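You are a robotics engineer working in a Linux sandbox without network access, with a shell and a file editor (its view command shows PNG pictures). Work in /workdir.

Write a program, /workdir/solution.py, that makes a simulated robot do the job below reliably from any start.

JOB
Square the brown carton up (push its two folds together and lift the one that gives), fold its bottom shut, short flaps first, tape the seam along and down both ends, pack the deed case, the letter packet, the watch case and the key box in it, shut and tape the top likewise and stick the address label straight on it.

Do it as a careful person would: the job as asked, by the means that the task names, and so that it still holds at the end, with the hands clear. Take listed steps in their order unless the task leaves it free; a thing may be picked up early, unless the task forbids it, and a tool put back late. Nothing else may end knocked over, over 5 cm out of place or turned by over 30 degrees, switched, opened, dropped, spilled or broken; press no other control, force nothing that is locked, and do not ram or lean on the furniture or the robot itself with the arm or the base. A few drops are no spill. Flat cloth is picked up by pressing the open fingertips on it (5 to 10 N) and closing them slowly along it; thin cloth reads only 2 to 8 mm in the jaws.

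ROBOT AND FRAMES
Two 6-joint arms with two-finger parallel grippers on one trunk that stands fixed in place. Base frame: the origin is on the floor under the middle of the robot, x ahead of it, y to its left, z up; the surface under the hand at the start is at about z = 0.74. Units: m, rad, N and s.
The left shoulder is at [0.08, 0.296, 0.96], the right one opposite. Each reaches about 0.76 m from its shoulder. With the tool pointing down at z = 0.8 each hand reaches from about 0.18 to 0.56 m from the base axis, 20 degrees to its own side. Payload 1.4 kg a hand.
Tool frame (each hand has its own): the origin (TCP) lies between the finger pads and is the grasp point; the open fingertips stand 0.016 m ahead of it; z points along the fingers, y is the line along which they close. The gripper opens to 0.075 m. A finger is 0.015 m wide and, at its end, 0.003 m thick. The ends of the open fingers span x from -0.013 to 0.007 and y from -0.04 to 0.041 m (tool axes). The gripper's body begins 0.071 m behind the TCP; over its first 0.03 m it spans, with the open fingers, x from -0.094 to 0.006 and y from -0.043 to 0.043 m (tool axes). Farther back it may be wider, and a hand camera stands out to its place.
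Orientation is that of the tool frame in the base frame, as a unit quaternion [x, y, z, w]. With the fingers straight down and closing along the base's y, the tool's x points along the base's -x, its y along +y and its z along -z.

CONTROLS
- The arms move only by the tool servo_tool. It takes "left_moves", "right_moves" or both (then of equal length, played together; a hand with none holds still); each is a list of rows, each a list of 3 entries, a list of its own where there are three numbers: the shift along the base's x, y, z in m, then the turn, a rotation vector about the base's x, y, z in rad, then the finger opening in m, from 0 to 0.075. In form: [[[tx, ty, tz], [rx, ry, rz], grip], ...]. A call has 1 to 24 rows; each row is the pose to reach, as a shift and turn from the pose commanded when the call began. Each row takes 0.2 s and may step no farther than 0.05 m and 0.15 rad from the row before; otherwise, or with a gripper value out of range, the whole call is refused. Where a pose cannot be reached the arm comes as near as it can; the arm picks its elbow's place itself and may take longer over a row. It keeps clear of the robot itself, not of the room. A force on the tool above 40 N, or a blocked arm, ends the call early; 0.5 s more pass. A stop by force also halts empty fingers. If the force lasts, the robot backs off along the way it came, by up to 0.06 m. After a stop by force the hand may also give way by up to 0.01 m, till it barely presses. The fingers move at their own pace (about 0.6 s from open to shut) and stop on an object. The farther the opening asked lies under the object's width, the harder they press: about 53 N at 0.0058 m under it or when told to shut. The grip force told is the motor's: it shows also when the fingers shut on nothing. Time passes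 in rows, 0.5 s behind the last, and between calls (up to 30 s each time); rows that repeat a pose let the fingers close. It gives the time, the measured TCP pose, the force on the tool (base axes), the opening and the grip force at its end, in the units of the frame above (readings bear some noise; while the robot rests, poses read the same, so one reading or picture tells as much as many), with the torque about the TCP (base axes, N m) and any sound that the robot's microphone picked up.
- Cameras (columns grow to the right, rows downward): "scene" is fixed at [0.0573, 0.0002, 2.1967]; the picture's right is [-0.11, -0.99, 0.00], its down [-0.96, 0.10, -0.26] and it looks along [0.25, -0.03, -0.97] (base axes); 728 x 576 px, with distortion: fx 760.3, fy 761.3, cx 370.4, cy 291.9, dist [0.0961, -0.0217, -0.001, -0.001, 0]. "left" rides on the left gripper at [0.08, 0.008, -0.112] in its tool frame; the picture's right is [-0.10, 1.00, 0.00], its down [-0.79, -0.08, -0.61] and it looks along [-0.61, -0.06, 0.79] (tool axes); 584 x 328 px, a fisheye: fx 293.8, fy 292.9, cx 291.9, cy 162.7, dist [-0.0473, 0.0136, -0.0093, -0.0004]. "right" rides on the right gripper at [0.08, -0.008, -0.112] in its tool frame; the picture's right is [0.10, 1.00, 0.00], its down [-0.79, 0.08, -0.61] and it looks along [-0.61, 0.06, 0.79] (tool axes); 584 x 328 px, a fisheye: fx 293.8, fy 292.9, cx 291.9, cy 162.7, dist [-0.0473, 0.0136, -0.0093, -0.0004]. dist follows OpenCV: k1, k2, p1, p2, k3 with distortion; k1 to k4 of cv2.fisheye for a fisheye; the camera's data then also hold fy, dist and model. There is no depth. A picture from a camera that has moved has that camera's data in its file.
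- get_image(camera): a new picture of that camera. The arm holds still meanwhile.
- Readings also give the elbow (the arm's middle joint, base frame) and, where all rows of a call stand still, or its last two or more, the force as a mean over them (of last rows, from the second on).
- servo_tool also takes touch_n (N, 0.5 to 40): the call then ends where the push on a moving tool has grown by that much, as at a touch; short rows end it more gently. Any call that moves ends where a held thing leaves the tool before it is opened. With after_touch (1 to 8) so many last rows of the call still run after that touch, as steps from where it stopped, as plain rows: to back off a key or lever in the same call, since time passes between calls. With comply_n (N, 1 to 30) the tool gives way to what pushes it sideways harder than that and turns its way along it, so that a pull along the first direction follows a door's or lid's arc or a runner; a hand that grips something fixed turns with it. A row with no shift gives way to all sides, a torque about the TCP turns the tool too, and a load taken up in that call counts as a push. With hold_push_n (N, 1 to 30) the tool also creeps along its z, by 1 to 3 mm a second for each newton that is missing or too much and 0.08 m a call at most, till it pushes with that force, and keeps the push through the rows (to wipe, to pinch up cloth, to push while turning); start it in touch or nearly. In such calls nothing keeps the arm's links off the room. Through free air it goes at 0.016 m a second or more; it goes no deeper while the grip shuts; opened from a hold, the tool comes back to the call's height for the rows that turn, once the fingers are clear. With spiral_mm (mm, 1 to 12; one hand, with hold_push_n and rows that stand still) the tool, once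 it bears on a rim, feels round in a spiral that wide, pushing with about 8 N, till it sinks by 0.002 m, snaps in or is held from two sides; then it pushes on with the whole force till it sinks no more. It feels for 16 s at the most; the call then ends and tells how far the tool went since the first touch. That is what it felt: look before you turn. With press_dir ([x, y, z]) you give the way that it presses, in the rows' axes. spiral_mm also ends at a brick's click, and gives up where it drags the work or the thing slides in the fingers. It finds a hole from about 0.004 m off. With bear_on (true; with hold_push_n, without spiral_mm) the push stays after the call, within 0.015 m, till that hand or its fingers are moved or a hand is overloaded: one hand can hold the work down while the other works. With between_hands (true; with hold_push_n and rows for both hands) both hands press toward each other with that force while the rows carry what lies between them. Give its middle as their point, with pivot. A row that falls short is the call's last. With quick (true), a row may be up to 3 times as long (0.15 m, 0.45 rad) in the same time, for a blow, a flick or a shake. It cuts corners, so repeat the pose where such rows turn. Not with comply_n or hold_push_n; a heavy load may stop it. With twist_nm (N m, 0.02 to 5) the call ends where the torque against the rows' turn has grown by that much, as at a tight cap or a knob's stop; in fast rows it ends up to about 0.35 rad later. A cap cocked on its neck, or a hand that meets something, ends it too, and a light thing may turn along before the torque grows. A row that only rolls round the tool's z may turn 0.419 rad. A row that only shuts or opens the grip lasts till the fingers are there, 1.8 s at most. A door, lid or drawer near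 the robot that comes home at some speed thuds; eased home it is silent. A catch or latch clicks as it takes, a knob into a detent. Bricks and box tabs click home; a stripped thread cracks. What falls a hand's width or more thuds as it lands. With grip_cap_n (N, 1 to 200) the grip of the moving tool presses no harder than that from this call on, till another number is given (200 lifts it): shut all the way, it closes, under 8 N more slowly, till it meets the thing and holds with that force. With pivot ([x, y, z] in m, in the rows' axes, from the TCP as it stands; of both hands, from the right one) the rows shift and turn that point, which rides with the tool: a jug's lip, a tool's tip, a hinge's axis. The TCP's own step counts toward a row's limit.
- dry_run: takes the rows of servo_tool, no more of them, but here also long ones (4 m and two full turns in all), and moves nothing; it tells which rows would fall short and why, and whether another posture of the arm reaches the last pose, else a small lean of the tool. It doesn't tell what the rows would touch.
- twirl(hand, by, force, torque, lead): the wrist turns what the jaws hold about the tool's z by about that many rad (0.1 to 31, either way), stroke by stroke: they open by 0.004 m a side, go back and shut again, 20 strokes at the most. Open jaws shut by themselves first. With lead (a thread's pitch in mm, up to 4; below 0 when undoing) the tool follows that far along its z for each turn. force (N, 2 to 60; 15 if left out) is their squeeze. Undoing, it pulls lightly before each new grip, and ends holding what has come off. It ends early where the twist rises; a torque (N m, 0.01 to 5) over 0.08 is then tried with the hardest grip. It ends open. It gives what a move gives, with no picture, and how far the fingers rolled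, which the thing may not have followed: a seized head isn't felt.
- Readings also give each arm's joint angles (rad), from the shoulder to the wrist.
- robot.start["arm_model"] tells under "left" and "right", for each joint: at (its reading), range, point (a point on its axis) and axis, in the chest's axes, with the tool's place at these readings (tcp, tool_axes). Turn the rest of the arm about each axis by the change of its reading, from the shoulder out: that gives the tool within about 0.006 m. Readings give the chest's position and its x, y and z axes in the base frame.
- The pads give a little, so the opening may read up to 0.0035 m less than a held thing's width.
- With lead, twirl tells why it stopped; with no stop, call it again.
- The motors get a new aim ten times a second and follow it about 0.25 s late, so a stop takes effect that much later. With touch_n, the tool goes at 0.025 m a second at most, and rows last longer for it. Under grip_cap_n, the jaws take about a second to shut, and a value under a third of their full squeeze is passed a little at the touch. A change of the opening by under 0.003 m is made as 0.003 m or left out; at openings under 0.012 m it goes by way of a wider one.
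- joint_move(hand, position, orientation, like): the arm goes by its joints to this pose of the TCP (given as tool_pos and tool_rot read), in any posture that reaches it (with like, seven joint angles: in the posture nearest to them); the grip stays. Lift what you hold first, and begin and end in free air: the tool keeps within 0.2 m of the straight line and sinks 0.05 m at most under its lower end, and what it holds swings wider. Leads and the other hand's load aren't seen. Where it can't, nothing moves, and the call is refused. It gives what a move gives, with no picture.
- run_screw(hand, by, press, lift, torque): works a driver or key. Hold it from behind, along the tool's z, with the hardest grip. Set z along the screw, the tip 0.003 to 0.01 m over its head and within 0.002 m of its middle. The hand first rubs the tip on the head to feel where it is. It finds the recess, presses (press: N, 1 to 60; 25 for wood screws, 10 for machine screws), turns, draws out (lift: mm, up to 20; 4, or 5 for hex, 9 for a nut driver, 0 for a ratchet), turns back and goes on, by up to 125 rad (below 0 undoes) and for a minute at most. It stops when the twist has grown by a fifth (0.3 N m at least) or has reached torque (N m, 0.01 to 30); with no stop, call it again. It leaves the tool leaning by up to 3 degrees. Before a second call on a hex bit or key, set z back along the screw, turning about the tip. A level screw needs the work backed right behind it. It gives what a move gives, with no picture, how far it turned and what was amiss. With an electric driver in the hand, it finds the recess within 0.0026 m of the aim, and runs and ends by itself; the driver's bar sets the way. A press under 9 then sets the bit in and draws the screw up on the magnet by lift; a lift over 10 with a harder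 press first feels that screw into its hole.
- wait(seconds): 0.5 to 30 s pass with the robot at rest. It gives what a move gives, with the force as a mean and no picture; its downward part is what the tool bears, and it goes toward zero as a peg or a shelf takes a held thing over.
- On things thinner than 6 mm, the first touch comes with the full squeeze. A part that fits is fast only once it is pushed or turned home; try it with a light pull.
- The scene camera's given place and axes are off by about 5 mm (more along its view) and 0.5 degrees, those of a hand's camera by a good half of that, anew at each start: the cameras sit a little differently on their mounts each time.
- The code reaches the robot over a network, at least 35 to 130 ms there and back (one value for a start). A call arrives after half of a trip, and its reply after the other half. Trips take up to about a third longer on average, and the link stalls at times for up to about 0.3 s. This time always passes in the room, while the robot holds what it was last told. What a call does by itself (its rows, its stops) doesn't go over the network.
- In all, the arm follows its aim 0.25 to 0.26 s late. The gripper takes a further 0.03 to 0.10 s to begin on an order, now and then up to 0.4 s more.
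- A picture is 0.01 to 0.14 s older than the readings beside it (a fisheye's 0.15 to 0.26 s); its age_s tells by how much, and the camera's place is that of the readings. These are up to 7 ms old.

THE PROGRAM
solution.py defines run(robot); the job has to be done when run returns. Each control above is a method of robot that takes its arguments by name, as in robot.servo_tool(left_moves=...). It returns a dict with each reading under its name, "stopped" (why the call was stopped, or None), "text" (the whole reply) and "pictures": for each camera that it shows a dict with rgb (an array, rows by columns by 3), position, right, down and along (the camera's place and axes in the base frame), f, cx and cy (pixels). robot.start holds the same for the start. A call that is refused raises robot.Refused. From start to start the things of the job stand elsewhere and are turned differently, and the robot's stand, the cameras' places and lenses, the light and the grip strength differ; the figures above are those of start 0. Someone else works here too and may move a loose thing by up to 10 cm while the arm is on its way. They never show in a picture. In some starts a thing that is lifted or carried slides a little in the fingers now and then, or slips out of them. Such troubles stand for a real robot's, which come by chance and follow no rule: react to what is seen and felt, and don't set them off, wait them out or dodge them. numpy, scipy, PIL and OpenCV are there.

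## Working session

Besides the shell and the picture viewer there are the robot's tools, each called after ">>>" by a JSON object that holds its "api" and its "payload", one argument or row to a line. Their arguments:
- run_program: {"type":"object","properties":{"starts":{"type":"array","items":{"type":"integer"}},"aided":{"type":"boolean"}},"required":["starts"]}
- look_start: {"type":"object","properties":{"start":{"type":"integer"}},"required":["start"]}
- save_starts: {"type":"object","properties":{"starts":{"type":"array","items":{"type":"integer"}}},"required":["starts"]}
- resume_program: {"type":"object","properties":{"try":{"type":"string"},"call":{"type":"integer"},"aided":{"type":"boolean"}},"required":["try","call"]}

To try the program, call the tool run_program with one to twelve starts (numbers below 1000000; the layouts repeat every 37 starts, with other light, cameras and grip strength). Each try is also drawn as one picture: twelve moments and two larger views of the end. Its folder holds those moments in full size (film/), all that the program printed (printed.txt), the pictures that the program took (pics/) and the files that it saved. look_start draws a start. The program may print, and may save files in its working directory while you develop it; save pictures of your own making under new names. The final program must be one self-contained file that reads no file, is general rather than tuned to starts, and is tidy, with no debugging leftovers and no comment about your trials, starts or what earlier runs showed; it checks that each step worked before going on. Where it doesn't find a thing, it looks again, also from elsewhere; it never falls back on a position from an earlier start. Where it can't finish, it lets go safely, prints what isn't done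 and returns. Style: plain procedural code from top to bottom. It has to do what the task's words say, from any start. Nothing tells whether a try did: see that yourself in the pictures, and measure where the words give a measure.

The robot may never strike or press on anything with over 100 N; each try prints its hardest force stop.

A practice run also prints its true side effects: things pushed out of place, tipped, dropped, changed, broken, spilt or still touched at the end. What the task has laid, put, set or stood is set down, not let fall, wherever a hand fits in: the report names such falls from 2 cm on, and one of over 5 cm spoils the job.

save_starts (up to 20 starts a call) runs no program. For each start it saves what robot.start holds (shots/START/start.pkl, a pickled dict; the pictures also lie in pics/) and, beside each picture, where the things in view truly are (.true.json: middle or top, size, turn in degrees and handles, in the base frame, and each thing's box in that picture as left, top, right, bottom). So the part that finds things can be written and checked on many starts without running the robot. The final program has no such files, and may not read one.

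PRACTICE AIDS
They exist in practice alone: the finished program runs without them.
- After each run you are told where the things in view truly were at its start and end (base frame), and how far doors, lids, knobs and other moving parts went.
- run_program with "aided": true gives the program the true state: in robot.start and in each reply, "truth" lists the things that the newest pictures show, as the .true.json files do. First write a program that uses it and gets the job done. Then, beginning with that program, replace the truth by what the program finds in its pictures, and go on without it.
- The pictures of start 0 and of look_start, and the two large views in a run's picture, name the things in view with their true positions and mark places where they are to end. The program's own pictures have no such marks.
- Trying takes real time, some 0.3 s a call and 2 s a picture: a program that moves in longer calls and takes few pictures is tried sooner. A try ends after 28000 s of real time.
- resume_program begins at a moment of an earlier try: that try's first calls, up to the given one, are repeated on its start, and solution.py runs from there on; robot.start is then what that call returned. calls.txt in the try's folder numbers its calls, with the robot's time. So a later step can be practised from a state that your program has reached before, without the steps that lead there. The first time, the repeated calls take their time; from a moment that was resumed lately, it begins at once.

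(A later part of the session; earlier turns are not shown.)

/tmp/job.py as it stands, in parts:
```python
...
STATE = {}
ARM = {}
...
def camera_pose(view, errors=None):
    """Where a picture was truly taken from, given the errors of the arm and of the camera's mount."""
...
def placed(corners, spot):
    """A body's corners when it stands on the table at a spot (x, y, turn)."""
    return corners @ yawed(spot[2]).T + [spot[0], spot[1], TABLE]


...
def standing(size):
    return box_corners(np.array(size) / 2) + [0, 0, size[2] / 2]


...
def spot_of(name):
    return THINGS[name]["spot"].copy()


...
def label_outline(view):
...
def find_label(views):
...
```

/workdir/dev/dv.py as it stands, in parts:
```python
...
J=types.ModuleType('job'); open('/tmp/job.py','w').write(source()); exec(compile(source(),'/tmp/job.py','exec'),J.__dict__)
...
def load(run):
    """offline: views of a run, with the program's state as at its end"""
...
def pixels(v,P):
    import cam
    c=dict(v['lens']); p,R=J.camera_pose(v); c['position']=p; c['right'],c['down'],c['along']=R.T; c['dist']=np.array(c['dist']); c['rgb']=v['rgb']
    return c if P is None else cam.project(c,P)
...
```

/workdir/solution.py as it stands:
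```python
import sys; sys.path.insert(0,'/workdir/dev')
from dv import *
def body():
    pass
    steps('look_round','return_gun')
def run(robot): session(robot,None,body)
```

```bash
cd /workdir && cat dev/src/a_core.py
```

```text
"""Squares up the brown carton, tapes its bottom, packs it, tapes its top and labels it."""
import itertools
import re
from functools import partial

import cv2
import numpy as np
from scipy.spatial.transform import Rotation
from scipy.stats import siegelslopes

HANDS = ("left", "right")
SIDE = {"left": 1, "right": -1}
X, Y, Z = np.eye(3)
DOWN = np.diag([-1.0, 1.0, -1.0])
TABLE = 0.74
OPEN = 0.075
TIP = np.array([-0.003, 0.0, 0.016])

JOINT_LOW = np.array([-2.583, -1.536, 0.35, -1.536, 0.035, -2.059])
JOINT_HIGH = np.array([3.019, 2.059, 3.054, 1.536, 3.107, 2.059])
STIFFNESS = np.array([290.0, 290.0, 290.0, 12.0, 13.5, 10.0])
MOUNTING_PLATE = (np.array([0.05, 0.0, 0.861]), np.eye(3), np.array([0.121, 0.425, 0.031]))

STATE = {}
ARM = {}
THINGS = {}


class Trouble(Exception):
    """A step did not work."""


class Slip(Trouble):
    """A thing has left the fingers."""


# ---------------------------------------------------------------- geometry

def unit(v):
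    v = np.asarray(v, float)
    return v / np.linalg.norm(v, axis=-1, keepdims=True)


def rot(vector):
    return cv2.Rodrigues(np.asarray(vector, float))[0]


def rotvec(matrix):
    return Rotation.from_matrix(matrix).as_rotvec()


def yawed(angle):
    return rot([0, 0, angle])


def wrap(angle, period=2 * np.pi):
    return (angle + period / 2) % period - period / 2


def axes_from(z, x):
    """Axes with this z, and with x as near to the given one as may be."""
    z = unit(z)
    x = unit(x - z * np.dot(x, z))
    return np.column_stack([x, np.cross(z, x), z])


def apart(one, other):
    """How much two spots (x, y, turn) differ, in metres."""
    return np.linalg.norm((one - other) * [1, 1, 0.15])


def box_corners(half):
    return np.array([[i, j, k] for i in (-1, 1) for j in (-1, 1) for k in (-1, 1)]) * half


def box_gap(centres, radii, box):
    """How far some balls stay from a box (middle, axes, half sizes)."""
    out = np.abs((centres - box[0]) @ box[1]) - box[2]
    return (np.linalg.norm(np.maximum(out, 0), axis=1) + np.minimum(out.max(1), 0) - radii).min()


# ---------------------------------------------------------------- the arms' build

def chain(hand, q):
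    """Tool position, tool axes, and a point on and the axis of each joint."""
    s = SIDE[hand]
    axes = np.array([[0, 0, -s], Y, Y, Y, [-s, 0, 0], Y], float)
    links = np.array([[0.06, 0.3 * s, 0.92], [0.02, 0, 0.04], [0, 0, 0.264], [-0.06, 0, 0.245], [0, 0, 0.074],
                      [0, 0, 0]])
    place, turn, points = np.zeros(3), np.eye(3), np.zeros((6, 3))
    for i in range(6):
        place = points[i] = place + turn @ links[i]
        turn = turn @ rot(axes[i] * q[i])
        axes[i] = turn @ axes[i]
    return place + turn @ [0.044, -0.1663 * s, 0], turn @ [[1, 0, 0], [0, 0, -s], [0, s, 0]], points, axes


def joints_for(hand, pose, leeway=0.0):
    """The joint angles that give a tool pose; None where it is too far off."""
    s = SIDE[hand]
    wrist = pose[0] - pose[1] @ [0.044, 0, 0.1663] - [0.06, 0.3 * s, 0.96]
    swing = np.arctan2(wrist[1], wrist[0])
    local = yawed(-swing) @ pose[1]
    pitch = np.arctan2(local[0, 2], local[2, 2]) % (2 * np.pi)
    out = np.hypot(wrist[0], wrist[1]) - 0.02 - 0.074 * np.sin(pitch)
    up = wrist[2] - 0.074 * np.cos(pitch)
    upper, lower = 0.264, np.hypot(0.06, 0.245)
    cosine = (out ** 2 + up ** 2 - upper ** 2 - lower ** 2) / (2 * upper * lower)
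    if abs(cosine) > 1 + leeway:
        return None
    bend = np.arccos(np.clip(cosine, -1, 1))
    shoulder = np.arctan2(out, up) - np.arctan2(lower * np.sin(bend), upper + lower * cosine)
    elbow = bend + np.arctan2(0.06, 0.245)
    return np.array([-s * swing, shoulder, elbow, wrap(pitch - shoulder - elbow),
                     np.arccos(np.clip(-s * local[1, 2], -1, 1)), np.arctan2(-s * local[1, 0], local[1, 1])])


def reach_margin(hand, pose):
    """How many radians the joints stay from their ends."""
    q = joints_for(hand, pose)
    return -1.0 if q is None else min((q - JOINT_LOW).min(), (JOINT_HIGH - q).min())


def heading_of(hand, point):
    """The direction from an arm's foot to a point."""
    return np.arctan2(point[1] - 0.3 * SIDE[hand], point[0] - 0.06)


def hand_balls(opening):
    """Balls (x, y, z, radius) round fingers, gripper and camera; the first six are the fingers' ends."""
    half = opening / 2
    finger = [(-0.003, half + 0.002, 0.009, 0.007), (-0.008, half + 0.004, -0.008, 0.012),
              (-0.018, half + 0.006, -0.028, 0.018), (-0.012, half + 0.01, -0.055, 0.018),
              (-0.044, half + 0.01, -0.052, 0.02), (-0.076, half + 0.01, -0.058, 0.018),
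              (-0.012, 0.025, -0.086, 0.022), (-0.044, 0.025, -0.086, 0.022), (-0.076, 0.025, -0.086, 0.022)]
    balls = [(x, s * y, z, r) for x, y, z, r in finger for s in (-1, 1)]
    balls += [(-0.044, 0, z, 0.034) for z in (-0.115, -0.14, -0.166)]
    return np.array(balls + [(0.04, 0, -0.115, 0.018), (0.085, 0, -0.122, 0.03)])


def arm_balls(hand, pose, opening):
    """Centres and radii of balls round the hand, what it holds, the wrist and the arm."""
    balls = np.vstack([hand_balls(opening), ARM[hand]["held balls"]])
    centres, radii = pose[0] + balls[:, :3] @ pose[1].T, balls[:, 3]
    q = joints_for(hand, pose)
    if q is None:
        return centres, radii
    _, _, points, axes = chain(hand, q)
    motor = points[4] + np.outer([0.03, 0.068], axes[4] * SIDE[hand])
    links = [np.linspace(points[1], points[2], 5)[1:4], np.linspace(points[2], points[3], 6)]
    return np.vstack([centres, motor, *links]), np.r_[radii, 0.04, 0.04, [0.045] * 3, 0.05, [0.04] * 4, 0.045]


def arms_gap(one, other):
    return (np.linalg.norm(one[0][:, None] - other[0], axis=2) - one[1][:, None] - other[1]).min()


def joint_torques(hand, q, loads):
    """What outer forces (point in the tool's frame, force) do at the joints."""
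    place, turn, points, axes = chain(hand, q)
    return sum(((axes * np.cross(place + turn @ at - points, force)).sum(1) for at, force in loads), np.zeros(6))


# ---------------------------------------------------------------- moving
# A pose is (position, axes) or (position, axes, push): where the tool truly is to be, and with
# what force it is to bear on the work there. The soft joints are commanded beyond it to match.

def read_joints(hand):
    return np.array(STATE["reply"][hand + "_joint angles"])[[0, 1, 3, 4, 5, 6]]


def read_pose(hand):
    reply = STATE["reply"]
    return np.array(reply[hand + "_tool_pos"], float), Rotation.from_quat(reply[hand + "_tool_rot"]).as_matrix()


def true_pose(hand):
    place, turn, _, _ = chain(hand, read_joints(hand) + ARM[hand]["offset"])
    return place + ARM[hand]["shift"], turn


def opening_of(hand):
    return STATE["reply"][hand + "_gripper_width"]


def begin(robot):
    STATE.update({"robot": robot, "reply": robot.start, "table": {}, "gun's lie": "flat",
                  "table edges": np.array([[0.15, -0.85], [1.1, 0.85]])})
    STATE["scene eye"] = np.array(robot.get_image(camera="scene")["pictures"]["scene"]["position"])
    THINGS.clear()
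    for hand in HANDS:
        ARM[hand] = {"sent": read_pose(hand), "aim": read_pose(hand), "opening": min(OPEN, opening_of(hand)),
                     "offset": np.zeros(6), "shift": np.zeros(3), "mount": np.zeros(6), "felt": 0.0}
        carry_nothing(hand)


def carry_nothing(hand):
    ARM[hand].update({"good": None, "weight": [], "point": TIP, "held balls": np.zeros((0, 4))})


def command_for(hand, pose):
    arm = ARM[hand]
    q = joints_for(hand, (pose[0] - arm["shift"], pose[1]), 0.15)
    if q is None:
        raise Trouble("a place is out of the %s arm's reach" % hand)
    loads = arm["weight"] + [(arm["point"], -np.asarray(push, float)) for push in pose[2:]]
    q = q - arm["offset"] - joint_torques(hand, q, loads) / STIFFNESS
    return chain(hand, np.clip(q, JOINT_LOW + 0.01, JOINT_HIGH - 0.01))[:2]


def between(a, b, count):
    """Poses in even steps from a (left out) to b."""
    turn = rotvec(b[1] @ a[1].T)
    pushes = [np.asarray(pose[2], float) if len(pose) > 2 else np.zeros(3) for pose in (a, b)]
    return [(a[0] + (b[0] - a[0]) * t, rot(turn * t) @ a[1], pushes[0] + (pushes[1] - pushes[0]) * t)
            for t in np.arange(1, count + 1) / count]


def steps_between(a, b, step, turn):
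    return max(1, int(np.ceil(max(np.linalg.norm(b[0] - a[0]) / step, np.linalg.norm(rotvec(b[1] @ a[1].T)) / turn))))


def send(rows, options):
    """One call of the servo with rows (position, axes, opening). Tells how many of them are done."""
    moves, count = {}, len(next(iter(rows.values())))
    for hand in rows:
        place, axes = ARM[hand]["sent"]
        moves[hand + "_moves"] = [[(row[0] - place).tolist(), rotvec(row[1] @ axes.T).tolist(), float(row[2])] for row in rows[hand]]
    reply = STATE["reply"] = STATE["robot"].servo_tool(**moves, **options)
    STATE["tape heard"] = STATE.get("tape heard") or "heard: rip" in reply["text"]
    short = [hand for hand in rows if re.search(r"%s hand out of reach.*\b%d\b[ :]" % (hand, count), reply["text"])]
    stop = re.search(r"row (\d+) \((left|right)", reply["stopped"] or "")
    count = int(stop[1]) if stop else count
    for hand in rows:
        ARM[hand].update(sent=rows[hand][count - 1][:2], opening=rows[hand][count - 1][2], aim=true_pose(hand))
    for hand in HANDS if reply["stopped"] else short:
        ARM[hand]["sent"] = read_pose(hand)
    if stop and "left the tool" in reply["stopped"]:
        if ARM[stop[2]]["opening"] < 0.002:
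            raise Slip("a thing has slipped out of the %s hand" % stop[2])
        return count - 1
    if reply["stopped"] or short:
        raise Trouble(reply["stopped"] or "the %s arm fell short" % short[0])
    return count


def play(paths, jaws=(), **options):
    """Runs lists of poses, one list a hand, side by side, while the jaws named go evenly to new openings."""
    rows, last = {hand: [] for hand in paths}, {hand: ARM[hand]["sent"] for hand in paths}
    for i in range(max(map(len, paths.values()))):
        ahead = {hand: command_for(hand, path[min(i, len(path) - 1)]) for hand, path in paths.items()}
        count = max(steps_between(last[hand], ahead[hand], 0.048, 0.147) for hand in paths)
        for hand in paths:
            rows[hand] += between(last[hand], ahead[hand], count)
        last = ahead
    for hand, poses in rows.items():
        openings = np.linspace(ARM[hand]["opening"], dict(jaws).get(hand, ARM[hand]["opening"]), len(poses) + 1)[1:]
        rows[hand] = [(*pose[:2], opening) for pose, opening in zip(poses, openings)]
    while any(rows.values()):
        lead = max(steps_between(ARM[hand]["sent"], rest[0], 0.0481, 0.1471) for hand, rest in rows.items())
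        rows = {hand: [(*pose[:2], rest[0][2]) for pose in between(ARM[hand]["sent"], rest[0][:2], lead)] + rest[1:]
                for hand, rest in rows.items()}
        total = max(map(len, rows.values()))
        done = send({hand: rest[:int(np.ceil(total / np.ceil(total / 24)))] for hand, rest in rows.items()}, options)
        rows = {hand: rest[done:] for hand, rest in rows.items()}
    for hand, path in paths.items():
        ARM[hand]["aim"] = path[-1]


def lines(ways, step, turn):
    paths, last = {hand: [] for hand in ways}, {hand: ARM[hand]["aim"] for hand in ways}
    for i in range(max(map(len, ways.values()))):
        ahead = {hand: way[min(i, len(way) - 1)] for hand, way in ways.items()}
        count = max(steps_between(last[hand], ahead[hand], step, turn) for hand in ways)
        for hand in ways:
            paths[hand] += between(last[hand], ahead[hand], count)
        last = ahead
    return paths


def move(ways, step=0.03, turn=0.12, **options):
    """Goes in straight lines through the given poses, the hands in step."""
    play(lines(ways, step, turn), **options)


def together(poses):
    return {hand: [both[hand] for both in poses] for hand in poses[0]}


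def shifted(pose, by, push=(0, 0, 0)):
    return pose[0] + by, pose[1], np.asarray(push, float)


def tip_pose(point, axes, push=(0, 0, 0)):
    """The tool pose that has the fingertips at a point."""
    return point - axes @ TIP, axes, np.asarray(push, float)


def set_opening(hands, opening, **options):
    for hand in hands:
        ARM[hand]["opening"] = opening
    play({hand: [ARM[hand]["aim"]] for hand in hands}, **options)


def pause(seconds=0.5):
    STATE["reply"] = STATE["robot"].wait(seconds=seconds)
```

```bash
cd /workdir && cat dev/dv.py && cat dev/w.sh dev/lg.sh dev/solo.sh
```

```text
"""dev harness: builds the program from src/, adds logging, checkpoints and truth"""
import glob,os,pickle,sys,types,copy
import numpy as np
np.set_printoptions(precision=3,suppress=True,linewidth=170)
def source(): return ''.join(open(f).read() for f in sorted(glob.glob('/workdir/dev/src/*.py')))
J=types.ModuleType('job'); open('/tmp/job.py','w').write(source()); exec(compile(source(),'/tmp/job.py','exec'),J.__dict__)
J.print=lambda *a:None if a[0].startswith('At ') else print(*a)
STOPLEN=[110]; TR={}; LOG=[]; VIEWS=[]
def fake(): return type(getattr(J.STATE['robot'],'robot',J.STATE['robot'])).__name__=='Fake'
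class Spy:
    def __init__(s,r): s.robot=r; s.start=r.start; s.Refused=r.Refused
    def servo_tool(s,**k):
        r=s.robot.servo_tool(**k)
        if r['stopped']: print('   STOP t%.0f'%r['time_s'],r['stopped'][11:].split('(the read')[0].split(';')[0].replace('the force on the tool passed its limit at',''),where()[-36:],*['%s %s F%s<-%s'%(h[0]+'*'*(h+'_moves' in k),((r[h+'_tool_pos']-J.ARM[h]['sent'][0])*1000).round(),r[h+'_force'],J.STATE['reply'][h+'_force']) for h in J.HANDS])
        for l in r['text'].split('\n'):
            if 'heard: rip' in l: continue
            if 'stops so far' not in l and not l.startswith(('time_s','left_','right_','chest','left joints','right joints','stopped')): print('   NOTE t%.0f'%r['time_s'],l[:170])
        return r
    def wait(s,**k): return s.robot.wait(**k)
    def joint_move(s,**k): return s.robot.joint_move(**k)
    def get_image(s,camera):
        r=s.robot.get_image(camera=camera)
        for t in r.get('truth') or []: TR[t['name']]=t
        s.last=r; return r
_play=J.play
def play(paths,jaws=(),**k):
    worst={}
    for h,P in paths.items():
        o=J.other_hand(h)
        for i,p in enumerate(P):
            op=paths[o][min(i,len(paths[o])-1)] if o in paths else J.ARM[o]['aim']
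            names=['table','plate']+[n for n,t in J.THINGS.items() for b in t['boxes']]+['arm','ik']
            g=np.r_[J.gaps(h,p,J.arm_balls(o,op,J.ARM[o]['opening'])),min(J.reach_margin(h,p),.01)]; g[0]+=.006; g[-2]+=.005
            for n,d in zip(names,g):
                if n not in QUIET and d<worst.get((h[0],n),(-.002,))[0]: worst[h[0],n]=(round(float(d),3),i,len(P))
    if worst: print('   WARN',worst,where())
    if not fake() and any(n=='plate' and v[0]<-.012 for (h,n),v in worst.items()): raise RuntimeError('plate or ik')
    _play(paths,jaws,**k); return True
QUIET={'carton'}
J.play=play
_look=J.look
def look(c):
    v=_look(c); v['rgb']=J.STATE['robot'].last['pictures'][c]['rgb']; v['lens']={k:x for k,x in J.STATE['robot'].last['pictures'][c].items() if k!='rgb'}
    v['truth']=J.STATE['robot'].last.get('truth'); v['arm']=copy.deepcopy(J.ARM); v['t']=J.STATE['reply']['time_s']; VIEWS.append({k:x for k,x in v.items() if k not in('rays','colour')}); return v
J.look=look
def start(robot,name=None):
    spy=Spy(robot)
    if 'left_tool_pos' not in spy.start: spy.start=robot.wait(seconds=.5)
    J.begin(spy)
    if name:
        a,b,c,t=pickle.load(open('/workdir/dev/ck/%s.pkl'%name,'rb')); J.STATE.update(a); [J.ARM[h].update(b[h]) for h in b]; J.THINGS.update(c); TR.update(t)
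        if fake(): robot.cmd={h:J.ARM[h]['sent'] for h in J.HANDS}; J.STATE['reply']=robot.out()
def state(): return {k:v for k,v in J.STATE.items() if k not in('robot','reply') and k[0]!='rays'}
def mark(name):
    if fake(): return
    J.pause()
    pickle.dump((state(),J.ARM,J.THINGS,TR),open('/workdir/dev/ck/%s.pkl'%name,'wb'))
    open('/workdir/dev/ck/%s.txt'%name,'w').write('%s %.1f'%(os.getcwd(),J.STATE['reply']['time_s']))
def finish():
    if fake(): return
    pickle.dump(([{k:x for k,x in v.items() if k not in('rays','colour')} for v in VIEWS],LOG,state(),J.ARM,J.THINGS),open('views.pkl','wb'))
def st(h,tag=''):
    if fake(): return
    p,R=J.true_pose(h); a=J.ARM[h]['aim']; r=J.STATE['reply']
    print(tag,h[0],'t%.0f'%r['time_s'],p,'err',((p-a[0])*1000).round(1),np.degrees(J.rotvec(R@a[1].T)).round(1),'F',r[h+'_force'],'w',r[h+'_gripper_width'])
def carton(tag='',cam='scene'):
    J.look(cam); out=[]
    for t in J.STATE['robot'].last.get('truth') or []:
        n=t['name']
        if n=='brown carton': out.append('C %s yaw %s tilt %s'%(t['centre'],t['yaw'],t['tilt']))
        elif n=='brown carton inside': out.append('I %s'%t['top'])
        elif n.startswith('brown carton') and 'now' in t and abs(t['now'])>=1 and 'back wall' not in n: out.append(''.join(w[:2] for w in n.split()[2:4])+' %.0f'%t['now'])
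    print(tag,'' if fake() else ' | '.join(sorted(out)))
def load(run):
    """offline: views of a run, with the program's state as at its end"""
    d=sorted(glob.glob('/workdir/runs/*'),key=os.path.getmtime)[-1] if run=='last' else glob.glob('/workdir/runs/%s*'%run)[0]
    V,L,a,b,c=pickle.load(open(d+'/views.pkl','rb'))
    for k in [k for k in J.STATE if k[0]=='rays']: del J.STATE[k]
    J.STATE.update(a); J.ARM.update(b); J.THINGS.clear(); J.THINGS.update(c)
    for v in V:
        if v['camera']!='scene': J.STATE['reply']={v['camera']+'_joint angles':np.insert(v['joints'],2,0)}
        v.update(J.view_of(v['camera'],dict(v['lens'],rgb=v['rgb'])))
    return V,L
def pixels(v,P):
    import cam
    c=dict(v['lens']); p,R=J.camera_pose(v); c['position']=p; c['right'],c['down'],c['along']=R.T; c['dist']=np.array(c['dist']); c['rgb']=v['rgb']
    return c if P is None else cam.project(c,P)
def from_truth(s):
    from layouts import truth
    T=dict(TR) if s is None else {**truth(s),**TR}
    for n,(size,_) in J.GOODS.items():
      if n in T: J.note(n,[*T[n]['centre'][:2],np.radians(T[n]['yaw'])],J.standing(size))
    t=T['address label']; a=np.radians(t['yaw']+90); J.note('feeder',[t['centre'][0]+.026*np.cos(a),t['centre'][1]+.026*np.sin(a),a],J.standing(J.FEEDER))
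    if 'red tape gun' not in T: return
    t=T['red tape gun']; J.note('gun',[*t['centre'][:2],np.radians(t['yaw'])],J.standing([.11,.11,.06])+[.033,.007,0],J.standing([.13,.022,.045])+[-.088,-.017,0],J.standing([.07,.05,.06])+[.12,-.037,0])
X,Y,Z=np.eye(3); rad=np.radians; deg=np.degrees

def walls(t=''):
    J.look('scene'); r=J.STATE['reply']
    if fake(): return
    new={x['name'][13:]:x for x in J.STATE['robot'].last.get('truth') or [] if x['name'].startswith('brown carton ')}
    a=[180-x['now'] if n=='back wall' else x['now'] for n,x in new.items() if n.endswith('wall') and 'now' in x]
    print(t,'t%.0f'%r['time_s'],r['left_force'],r['right_force'],'a',a[:1],*['%s%s'%(h[0],new[h+' wall']['centre']) for h in ('left','right','back') if h+' wall' in new][:2],
      *['%s%s %.0f'%(h[0],e[0],new['%s %s flap'%(h,e)]['now']) for e in('bottom','top') for h in('left','right','front','back') if abs(new.get('%s %s flap'%(h,e),{'now':0})['now'])>=1])
    return a[0] if a else None

def true_rim(look=True):
    if look: J.look('scene')
    l,r=(np.array(TR['brown carton %s wall'%h]['centre']) for h in J.HANDS); d=l-r
    yaw=np.arctan2(-d[0],d[1]); c=(l+r)/2+[0,0,.051]-np.array(GAUGE)
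    J.note('carton',[c[0],c[1],yaw],J.standing([.17,.26,c[2]-.74+.08]))
    return c,J.yawed(yaw)
GAUGE=[.007,.004,0]

def gun_spot():
    t=TR['red tape gun']; return np.array([t['centre'][0]-GAUGE[0],t['centre'][1]-GAUGE[1],rad(t['yaw'])])
def gun(tag='',cams=('scene',)):
    for c in cams:
        J.look(c)
        if fake(): return
        for t in J.STATE['robot'].last.get('truth') or []:
            if 'tape' in t['name'] or 'gun' in t['name']: print(tag,c,{k:v for k,v in t.items() if k not in('box',)})
def P(*a,**k): assert J.play(*a,**k)
def M(*a,**k): J.move(*a,**k)
R,L='right','left'

def roller(tag,rim):
    if fake(): return
    p,A=J.true_pose(R); r=(p+A@J.ARM[R]['point']-rim[0])@rim[1]; a=J.ARM[R]['aim']; w=(a[0]+a[1]@J.ARM[R]['point']-rim[0])@rim[1]; rp=J.STATE['reply']
    print(tag,'t%.0f'%rp['time_s'],'roller',(r*1000).round(0),'err',((r-w)*1000).round(1),'rot',deg(J.rotvec(A@a[1].T)).round(1),'F',rp['right_force'],rp['right_ft_torque'])

_loc=J.find_carton
def find_carton(*a,**k):
    if fake(): return np.pi/2
    r=_loc(*a,**k); T={t['name']:t for t in J.STATE['robot'].last.get('truth') or []}; i=T.get('brown carton inside'); f=J.STATE.get('fit')
    print('  carton t%.0f'%J.STATE['reply']['time_s'],r and round(deg(r)),J.THINGS['carton']['spot'],f and '%.2f'%f[0],f and f[1]*1000,'true',i and (i['top'],i['yaw']),
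      *['%s%s %.0f'%(h[0],e[0],T['brown carton %s %s flap'%(h,e)]['now']) for e in('bottom','top') for h in('left','right','front','back') if abs(T.get('brown carton %s %s flap'%(h,e),{'now':0})['now'])>=1])
    return r
J.find_carton=find_carton
def pick_gun(g,s=None):
    J.carry_nothing(R); s=J.STATE['gun spot'] if s is None else s; J.ARM[R]['opening']=.06; J.THINGS.pop('gun',None)
    J.travel({R:J.at_gun(s,g,.1)}); M({R:[J.at_gun(s,g)]},.02); J.set_opening([R],0); J.carry_gun(g); M({R:[J.at_gun(s,g,.15)]},.02); J.STATE['gun spot']=s
def drop_gun(g):
    s=J.STATE['gun spot']; J.travel({R:J.at_gun(s,g,.1)}); M({R:[J.at_gun(s,g,.01)]},.02); M({R:[J.at_gun(s,g,0)]},.004); J.carry_nothing(R); P({R:[J.ARM[R]['aim']]}); J.set_opening([R],.06); M({R:[J.at_gun(s,g,.12)]})
    J.note('gun',s,J.standing([.11,.11,.06])+[.033,.007,0],J.standing([.13,.022,.045])+[-.088,-.017,0],J.standing([.07,.05,.06])+[.12,-.037,0])

def where():
    import traceback
    return ' '.join('%s:%d'%(f.name,f.lineno) for f in traceback.extract_stack() if f.filename.endswith(('job.py','solution.py')) and f.name not in('move','play','persist','<lambda>'))[-60:]

_find=J.find
def find(name,views):
    if fake(): return True
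    r=_find(name,views); t={t['name']:t for t in J.STATE['robot'].last.get('truth') or []}.get({'gun':'red tape gun','feeder':'address label'}.get(name,name))
    s=J.THINGS[name]['spot'] if r else None
    print('  find',name,views[0]['camera'],s,'%.2f'%J.STATE['fit'] if r else '','err',r and t and (((s[:2]-t['centre'][:2])*1000).round(),round(deg(J.wrap(s[2]-rad(t['yaw']),np.pi/2)))))
    return r
J.find=find
_op=J.opening_of
def opening_of(h):
    if not fake(): return _op(h)
    f=sys._getframe(1)
    return f.f_locals.get('width',.021 if 'gun' in f.f_code.co_name else .003) if J.ARM.get(h) and J.ARM[h]['opening']==0 else _op(h)
J.opening_of=opening_of
def label(tag,cams=('right',)):
    for c in cams:
        J.look(c)
    if not fake(): print(tag,J.STATE['reply']['left_force'],J.STATE['reply']['left_gripper_width'],[{k:v for k,v in t.items() if k not in('box','name','size')} for t in J.STATE['robot'].last.get('truth') or [] if 'address' in t['name']])

STEPS=[('look_round',J.look_round),('make_room',J.make_room),('square_up',lambda:J.persist(J.square_up,tries=6)),('bottom',lambda:J.shut(J.ONE_END_SHUT)),('tape1',lambda:J.tape_seam(J.ONE_END_SHUT)),
 ('turn_over',J.turn_over),('pack',J.pack),('top',J.shut_top),('tape2',lambda:J.tape_seam(J.BOTH_ENDS_SHUT)),('label',J.stick_label),('return_gun',J.return_gun)]
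def wrapper(name):
    def deco(f):
        old=getattr(J,name); setattr(J,name,lambda *a,**k:f(old,*a,**k))
    return deco
def now(): return 't%.0f'%J.STATE['reply']['time_s']
@wrapper('look')
def _(old,c): return {'camera':c} if fake() and J.THINGS else old(c)
@wrapper('find_lying_carton')
def _(old,v):
    if fake() and 'rays' not in v:
        if J.STATE.pop('dragged',0): J.note('carton',J.STATE['opening spot'],J.FLAT)
        return .035
    r=old(v); t=TR.get('brown carton')
    if not fake(): print('  lying',now(),r,J.spot_of('carton'),'true',t and (t['centre'],t['yaw']))
    return r
@wrapper('drag')
def _(old,ways,*a):
    J.STATE['dragged']=len(ways)==2
    old(ways,*a)
@wrapper('share_of')
def _(old,v,colour,*a):
    if fake(): return 1
    r=old(v,colour,*a); print('  share',v['camera'],colour,'%.2f'%r); return r
@wrapper('grip_as_seen')
def _(old):
    if fake(): return J.gun_grip(*J.TAPING_GRIP)
    try: return old()
    finally: print('  grip',J.STATE['fit'])
@wrapper('put_aside')
def _(old,n,*k):
    a=J.spot_of(n) if n in J.THINGS else None; r=old(n,*k); fake() and r or print('  aside',n,a,r and J.spot_of(n)); return r
@wrapper('persist')
def _(old,step,*a,**k):
    def loud(*a):
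        try: return step(*a)
        except J.Trouble as e:
            import traceback
            print('  !!',now(),step.__name__,str(e)[:150],' '.join('%s:%d'%(f.name,f.lineno) for f in traceback.extract_tb(e.__traceback__) if f.filename.endswith('job.py') and f.name not in('move','play'))); raise
    return old(loud,*a,**dict(k,tries=1) if fake() else k)
@wrapper('label_in_hand')
def _(old): return fake() or old()
def quiet(fn,thing):
    @wrapper(fn)
    def _(old,*a):
        n=thing(*a); QUIET.add(n)
        try: return old(*a)
        finally: QUIET.discard(n)
quiet('take_good',lambda h,n,g:n); quiet('take_gun',lambda g:'gun'); quiet('take_label',lambda g:'feeder')

TRACE=[]
@wrapper('play')
def _(old,paths,*a,**k):
    try: return old(paths,*a,**k)
    finally:
        if TRACE and not fake():
            w=where().split()[-2:]
            for c in TRACE[1:]: J.look(c)
            walls('   > '+' '.join(w)+' '+' '.join('%s%s w%.3f'%(h[0],((J.true_pose(h)[0]-J.ARM[h]['aim'][0])*1000).round().astype(int),_op(h)) for h in paths))
def session(robot,ck,body):
    """runs body with the log in a file; prints the troubles only"""
    import contextlib,io,traceback
    start(robot,ck); tag=os.path.basename(os.getcwd()).replace('start',''); J.STATE['tag']=tag; buf=open('log.txt','w',buffering=1) if not fake() else sys.stdout
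    with contextlib.redirect_stdout(buf):
        try: body(); print('# END',now())
        except Exception as e: print('FAILED',now(),repr(e)[:200],' '.join('%s:%d'%(f.name,f.lineno) for f in traceback.extract_tb(e.__traceback__)[1:] if f.name not in('_','loud','persist','<lambda>'))); carton('end')
        finally: finish()
    if fake(): return
    buf.close(); print(''.join([l[:160].rstrip()+'\n' for l in open('log.txt') if l.startswith(('  !!','FAILED','# END'))][-6:]))
def steps(first,last):
    names=[n for n,_ in STEPS]
    for name,step in STEPS[names.index(first):names.index(last)+1]:
        print('#',name,now()); step(); mark('%s_%s'%(J.STATE['tag'],name))
@wrapper('feel_table')
def _(old,poses):
    if fake(): return
    QUIET.add('table'); t=TRACE[:]; TRACE.clear(); old(poses); TRACE.extend(t); QUIET.discard('table'); print('  felt',*['%s %.1f'%(h[0],J.ARM[h]['felt']*1000) for h in poses])
@wrapper('mount_by_fingers')
def _(old,v):
    r=old(v); print('  mount',(r*1000).round(1)); return r
@wrapper('push_flap')
def _(old,h,*a):
    r=old(h,*a); fake() or print("  flap",h,"%.1f N"%r); return r
@wrapper('lag_of')
def _(old,*a): return 0 if fake() else old(*a)
@wrapper('roll')
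def _(old,top,places,**k):
    try: return old(top,places,**k)
    finally:
      if fake(): J.STATE['tape heard']=True
      else:
        t={x['name']:x for x in J.STATE['reply'].get('truth') or []}; off=''
        if ROLLER_TRUTH:
            J.STATE['robot'].get_image('scene'); J.STATE['robot'].get_image(R); g=TR['red tape gun']; c,hd=np.array(g['centre']),np.array(g['handles'][0]); i=TR['brown carton']; a=rad(i['yaw']); a=J.wrap(a,np.pi/2)
            d=(c+(c-hd)*.142/.093-i['centre']); d[1]=places[-1][0]; d=d@J.yawed(a)@X; off=round((d-np.sign(d)*.0815)*1000+3.5)
        print('  roll',places[-1][:2],'err',*['%.0f'%(-1000*J.lag_of(R,w)) for w in np.eye(3)],'true x',off,J.STATE['reply']['right_force'],J.STATE['tape heard'])
ROLLER_TRUTH=[]
@wrapper('take_good')
def _(old,h,n,g):
    print('  take',n,h[0],J.spot_of(n),np.array(g),'room %.3f'%J.picking_room(n,J.spot_of(n),h,g),'' if J.lies_flat(n) else J.size_of(n)) if not fake() or J.picking_room(n,J.spot_of(n),h,g)<.008 else 0
    return old(h,n,g)
@wrapper('dragging')
def _(old,h,a,b,p,*k): J.STATE['stroke']=(b-a,k); return old(h,a,b,p,*k)
@wrapper('draw_near')
def _(old,n,*k):
    a=J.spot_of(n); QUIET.add(n); r=old(n,*k); QUIET.discard(n); print('  draw',n,a,r and J.STATE['stroke'])
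    if r and fake(): J.note(n,a+J.STATE['stroke'][0],J.THINGS[n]['body'])
    return r
@wrapper('label_choice')
def _(old):
    r=old(); t,l=J.label_poses(*r); c=J.box_round(J.tube(J.BOTH_ENDS_SHUT),r[1])
    print('  label',r[0],r[1]-J.STATE['work spot'],'%.3f %.3f'%(min(J.box_gap(*J.arm_balls(L,p,.03),c) for p in t),J.room(L,t+l,.03,['feeder','carton']))); return r
@wrapper('route')
def _(old,h,goal,*a):
    r=old(h,goal,*a); b=J.ARM[h]['held balls']
    if r and len(b) and fake():
        c=np.array([p[0]+p[1]@b[:,:3].mean(0) for p in [J.ARM[h]['aim']]+r]); rr=np.hypot(c[:,0]-.06,c[:,1]-.3*J.SIDE[h]); w=J.within_table(c); e=[0,-1]
        print('  way',J.ARM[h]['good'][0][:3] if J.ARM[h]['good'] else 'gun',len(r),'len %.2f up %.2f r %.2f %.2f in %.2f %.2f'%(np.linalg.norm(np.diff(c,axis=0),axis=1).sum(),c[:,2].max()-c[e,2].max(),rr.max(),rr[e].max(),w.min(),w[e].min()))
    return r
@wrapper('gripped_as_meant')
def _(f,*a):
    if fake(): return True
    r=f(*a); print('   ends',J.STATE['fit'],r); return r
#!/bin/bash
# w.sh FIRST LAST [CK] [extra python]
ck=None; [ -n "$3" ] && ck="'$3'"
cat > /workdir/solution.py <<E
import sys; sys.path.insert(0,'/workdir/dev')
from dv import *
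def body():
    ${4:-pass}
    steps('$1','$2')
def run(robot): session(robot,$ck,body)
E
[ -n "$3" ] && python /workdir/dev/ck.py $3
exit 0
#!/bin/bash
# lg.sh RUN [from-pattern] : a run's log, shortened
for f in /workdir/runs/$1*/log.txt; do echo "== $(basename $(dirname $f))"; sed -n "/${2:-.}/,\$p" $f | sed 's/fold_short_flaps/fsf/g;s/fold_long_flaps/flf/g;s/shut:[0-9]* //;s/, / /g;s/  */ /g;s/ 0\./ ./g;s/\[0\./[./g;s/-0\./-./g' | cut -c1-${3:-200}; done
#!/bin/bash
cd /workdir; cat dev/src/*.py | grep -v '^ *STATE\["fit"\] = ' > solution.py; python -m pyflakes solution.py 2>/dev/null; python -c "import ast;ast.parse(open('solution.py').read())"; wc -l solution.py
```

```bash
cd /workdir && for f in runs/1[3-5]*/log.txt; do a=$(grep -A6 '^# label' $f | grep -c .); [ $a -gt 0 ] && echo "$(basename $(dirname $f)) $(sed -n '/^# label/,$p' $f | grep 'find feeder' | sed 's/find feeder//;s/array//g;s/  */ /g' | tr '\n' '|' | cut -c1-200)"; done | tail -40
```

```text
130_start91  scene [0.48 0.203 0.467] 0.96 err (([5., 0.]), 1)| left [0.478 0.209 0.453] 0.84 err (([3., 6.]), 0)|
134_start111  scene [ 0.625 0.309 -0.39 ] 0.99 err (([ 10., -12.]), 0)| left None err False| scene [ 0.624 0.308 -0.403] 1.00 err (([ 9., -13.]), -1)|
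134_start113  scene [ 0.597 0.383 -0.532] 1.00 err (([ 1., -5.]), 1)| left None err False| scene [ 0.597 0.383 -0.533] 0.68 err (([ 1., -5.]), 0)|
134_start114  scene [0.575 0.284 0.013] 0.99 err (([-15., 4.]), 1)| left None err False| scene None err False| scene None err False| scene [0.575 0.284 0.012] 0.99 err (([-15., 4.]), 1)| left [0.575 0.291 0.02 ] 0
135_start112  scene [ 0.625 0.274 -0.437] 1.00 err (([-7., -4.]), 0)| left [ 0.633 0.291 -0.423] 0.76 err (([ 1., 13.]), 1)|
135_start116  scene [ 0.549 0.335 -0.157] 1.00 err (([-10., -3.]), 0)| left [ 0.548 0.345 -0.161] 0.95 err (([-11., 7.]), 0)|
135_start117  scene [ 0.625 0.283 -0.383] 1.00 err (([-5., 4.]), 0)| left [ 0.625 0.291 -0.382] 0.92 err (([-5., 12.]), 0)|
137_start118  scene [0.722 0.36 0.088] 1.00 err (([-10., 5.]), 0)| left [0.745 0.372 0.094] 0.65 err (([13., 17.]), 0)| scene [0.722 0.36 0.087] 1.00 err (([-10., 5.]), 0)| left None err False| scene [0.722 0.36 0
137_start120  scene [ 0.579 0.28 -0. ] 1.00 err (([-3., 4.]), 0)| left [0.578 0.285 0.009] 0.74 err (([-4., 9.]), 0)|
137_start121  scene [ 0.468 0.47 -0.023] 1.00 err (([12., -3.]), 0)| left [ 0.466 0.471 -0.03 ] 0.92 err (([10., -2.]), -1)|
137_start123  scene [0.544 0.237 0.012] 1.00 err (([4., 7.]), 1)| left [0.544 0.24 0.015] 0.89 err (([ 4., 10.]), 1)|
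139_start119  scene [ 0.686 0.446 -0.292] 0.97 err (([-8., 9.]), 0)| left [ 0.689 0.451 -0.296] 0.66 err (([-5., 14.]), 0)|
139_start125  scene [ 0.556 0.241 -0.166] 1.00 err (([-8., 7.]), 2)| left [ 0.558 0.244 -0.17 ] 0.86 err (([-6., 10.]), 1)|
139_start127  scene [0.527 0.41 0.213] 1.00 err (([ 2., -2.]), 0)| left [0.531 0.409 0.199] 0.94 err (([ 6., -3.]), -1)|
139_start130  scene [ 0.534 0.376 -0.005] 1.00 err (([-6., -4.]), 0)| left [ 0.542 0.378 -0.016] 0.95 err (([ 2., -2.]), -1)|
144_start131  scene [ 0.567 0.325 -0.609] 1.00 err (([ 1., -1.]), 0)| left [ 0.565 0.332 -0.617] 0.95 err (([-1., 6.]), 0)|
144_start134  scene [0.715 0.354 0.243] 1.00 err (([ 5., -14.]), -1)| left [0.72 0.37 0.243] 0.65 err (([10., 2.]), -1)|
144_start135  scene [0.67 0.343 0.363] 0.99 err (([-4., -3.]), 0)| left [0.675 0.352 0.361] 0.73 err (([1., 6.]), 0)|
148_start137  scene [0.522 0.273 0.479] 1.00 err (([-1., 11.]), 1)| scene [0.521 0.273 0.48 ] 1.00 err (([-2., 11.]), 2)| left [0.518 0.276 0.482] 0.98 err (([-5., 14.]), 2)|
148_start139  scene [0.607 0.304 0.552] 1.00 err (([-2., -6.]), 1)| left [0.618 0.303 0.534] 0.93 err (([ 9., -7.]), 0)|
148_start140  scene [ 0.487 0.279 -0.016] 0.81 err (([-3., -1.]), -1)| scene [ 0.486 0.278 -0.001] 1.00 err (([-4., -2.]), 0)| left [ 0.488 0.282 -0.01 ] 0.96 err (([-2., 2.]), -1)|
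148_start141  scene [0.541 0.332 0.293] 0.99 err (([-7., -7.]), 0)| left [0.543 0.336 0.282] 0.95 err (([-5., -3.]), -1)|
148_start142  scene [ 0.601 0.314 -0.086] 1.00 err (([-13., 4.]), 0)| left [ 0.604 0.319 -0.084] 0.78 err (([-10., 9.]), 0)|
148_start143  scene [0.523 0.333 0.115] 0.99 err (([-5., 1.]), 1)| left [0.52 0.34 0.106] 0.95 err (([-8., 8.]), 0)|
148_start144  scene [ 0.57 0.21 -0.233] 0.97 err (([-0., -2.]), 1)| left [ 0.567 0.216 -0.234] 0.92 err (([-3., 4.]), 1)|
150_start147  scene [0.584 0.428 0.503] 0.97 err (([ 5., -1.]), 0)| left [0.588 0.429 0.498] 0.92 err (([9., 0.]), 0)|
150_start173  scene [ 0.662 0.27 -0.167] 1.00 err (([ 6., -3.]), 0)| left None err False| scene None err False| scene None err False| scene [ 0.662 0.27 -0.168] 1.00 err (([ 6., -3.]), 0)| left None err False| sce
150_start175  scene [0.731 0.403 0.182] 0.99 err (([-1., -1.]), -1)| left [0.734 0.41 0.194] 0.69 err (([2., 6.]), 0)|
150_start178  scene [0.54 0.33 0.293] 1.00 err (([-8., -9.]), 0)| left [0.543 0.335 0.281] 0.95 err (([-5., -4.]), -1)|
150_start207  scene [ 0.509 0.462 -0.134] 1.00 err (([3., 5.]), 0)| left [ 0.511 0.462 -0.137] 0.89 err (([5., 5.]), 0)|
153_start149  scene [ 0.626 0.274 -0.441] 1.00 err (([-6., -4.]), 0)| left [ 0.632 0.287 -0.427] 0.81 err (([0., 9.]), 1)|
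153_start150  scene [ 0.595 0.384 -0.528] 1.00 err (([-1., -4.]), 1)| left [ 0.603 0.387 -0.518] 0.65 err (([ 7., -1.]), 1)|
153_start151  scene [0.577 0.284 0.006] 1.00 err (([-13., 4.]), 0)| left [0.574 0.291 0.014] 0.80 err (([-16., 11.]), 1)|
153_start152  scene [0.59 0.287 0. ] 1.00 err (([-0., 7.]), 0)| left [0.587 0.292 0.005] 0.79 err (([-3., 12.]), 0)|
153_start153  scene [ 0.551 0.336 -0.163] 0.99 err (([-8., -2.]), 0)| left [ 0.549 0.345 -0.177] 0.88 err (([-10., 7.]), -1)|
153_start154  scene [ 0.625 0.281 -0.384] 1.00 err (([-5., 2.]), 0)| left [ 0.626 0.289 -0.383] 0.95 err (([-4., 10.]), 0)|
153_start155  scene [0.722 0.363 0.096] 0.98 err (([-10., 8.]), 0)| left [0.748 0.372 0.098] 0.63 err (([16., 17.]), 1)| left [0.744 0.373 0.104] 0.64 err (([12., 18.]), 1)|
153_start156  scene [ 0.688 0.444 -0.298] 1.00 err (([-6., 7.]), 0)| left [ 0.689 0.451 -0.299] 0.65 err (([-5., 14.]), 0)|
```

```bash
cd /workdir && ls runs/153_start155/ && tail -30 runs/153_start155/calls.txt | cut -c1-200; sed -n '/^# label/,$p' runs/153_start155/log.txt | cut -c1-220
```

```text
calls.txt
film
film.png
log.txt
pics
printed.txt
solution.py
views.pkl
660 1154.9 s servo_tool
661 1156.0 s wait
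662 1156.1 s get_image
663 1156.2 s get_image
664 1157.2 s servo_tool
665 1159.2 s servo_tool
666 1162.8 s servo_tool
667 1166.2 s servo_tool
668 1168.0 s servo_tool
669 1169.4 s servo_tool
670 1171.1 s servo_tool
671 1173.3 s servo_tool
672 1174.5 s servo_tool
673 1178.1 s servo_tool
674 1182.5 s servo_tool
675 1186.7 s servo_tool
676 1190.9 s servo_tool
677 1192.3 s servo_tool
678 1197.3 s servo_tool
679 1197.4 s get_image
680 1198.3 s servo_tool
681 1198.3 s get_image
682 1201.8 s servo_tool
683 1202.9 s wait
684 1203.0 s get_image
685 1206.4 s servo_tool
686 1207.5 s wait
687 1207.6 s get_image
688 1207.7 s get_image
689 1207.8 s get_image
# label t1113
  label (0, 0.4, -1) [0. 0. 0.] 0.111 0.043
  carton t1113 90 [0.417 0.004 3.134] 0.99 [  0.627   0.706   7.328 200.   ] true None lt 100 rt 90 ft 90 bt 90
  find feeder scene [0.722 0.363 0.096] 0.98 err (array([-10.,   8.]), 0)
  find feeder left [0.748 0.372 0.098] 0.63 err (array([16., 17.]), 1)
  !! t1121 <lambda> the feeder has been moved take_label:2056 expect:964
  find feeder left [0.744 0.373 0.104] 0.64 err (array([12., 18.]), 1)
  carton t1156 90 [ 0.36  -0.005  3.33 ] 0.95 [  0.808   0.758   9.042 200.   ] true None lt 100 rt 90 ft 90 bt 90
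   NOTE t1163 heard: thud, thud, thud
  carton t1197 None [ 0.36  -0.005  3.33 ] 0.92 [  2.157  13.273  28.229 200.   ] true None
  carton t1198 None [ 0.36  -0.005  3.33 ] 0.92 [  2.158  13.161  28.313 200.   ] true None
  carton t1208 None [ 0.36  -0.005  3.33 ] 0.66 [  2.425  12.998  31.143 200.   ] true None
FAILED t1208 Trouble('the carton is not to be seen as it should stand') body:5 steps:243 stick_label:2088 locate_carton:789
end 
```

```bash
cd /workdir && cat > dev/labfit.py <<'E'
import sys; sys.path.insert(0,'/workdir/dev')
from dv import *
import cv2
tiles=[]
for run in sys.argv[1:]:
    V,_=load(run)
    t0=[float(l.split()[2][1:]) for l in open(glob.glob('/workdir/runs/%s*/log.txt'%run)[0]) if l.startswith('# label')][0]
    for v in [v for v in V if v['t']>t0 and v['camera']=='left'][:1]:
        J.ARM.update(v['arm'])
        r=J.label_outline(v); S=4
        im=cv2.resize(v['rgb'],None,fx=S,fy=S,interpolation=cv2.INTER_CUBIC)
        sc=[w for w in V if t0<w['t']<v['t'] and w['camera']=='scene'][-1]
        J.find_label([sc]); s0=J.spot_of('feeder').copy()
        body=(J.standing([*J.LABEL,.0002])+J.FEEDER*Z)[[0,2,6,4]]
        def draw(s,col):
            c=J.placed(body,s); P=np.vstack([np.linspace(c[i],c[(i+1)%4],20) for i in range(4)]); px=pixels(v,P)
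            cv2.polylines(im,[((px+.5)*S).astype(np.int32)],True,col,1); return px.mean(0)
        m=draw(s0,(0,0,255))
        if r:
            p,Rm=J.camera_pose(v); px=pixels(v,p+r[0][1]@Rm.T*.3)
            for q in px: cv2.circle(im,tuple(((q+.5)*S).astype(int)),1,(255,0,0),-1)
            ok=J.find_label([v]); draw(J.spot_of('feeder'),(0,255,0)); print(run,s0,r[1],J.spot_of('feeder'),J.STATE['fit'],p)
        x,y=(m*S).astype(int); x=np.clip(x,300,im.shape[1]-300); y=np.clip(y,260,im.shape[0]-260)
        tiles.append(im[y-260:y+260,x-300:x+300])
while len(tiles)%3: tiles.append(tiles[0]*0)
cv2.imwrite('/workdir/v/a.png',np.vstack([np.hstack(tiles[i:i+3]) for i in range(0,len(tiles),3)])[...,::-1])
E
python3 dev/labfit.py 153_start155 153_start156 153_start150 153_start154 150_start173 150_start175
```

```text
153_start155 [0.722 0.363 0.096] [0.742 0.369 0.087] [0.748 0.372 0.098] 0.6245210727969349 [0.551 0.344 0.953]Traceback (most recent call last):
  File "/workdir/dev/labfit.py", line 12, in <module>
    sc=[w for w in V if t0<w['t']<v['t'] and w['camera']=='scene'][-1]
       ~~~~~~~~~~~~~~~~~~~~~~~~~~~~~~~~~~~~~~~~~~~~~~~~~~~~~~~~~~~^^^^
IndexError: list index out of range
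```

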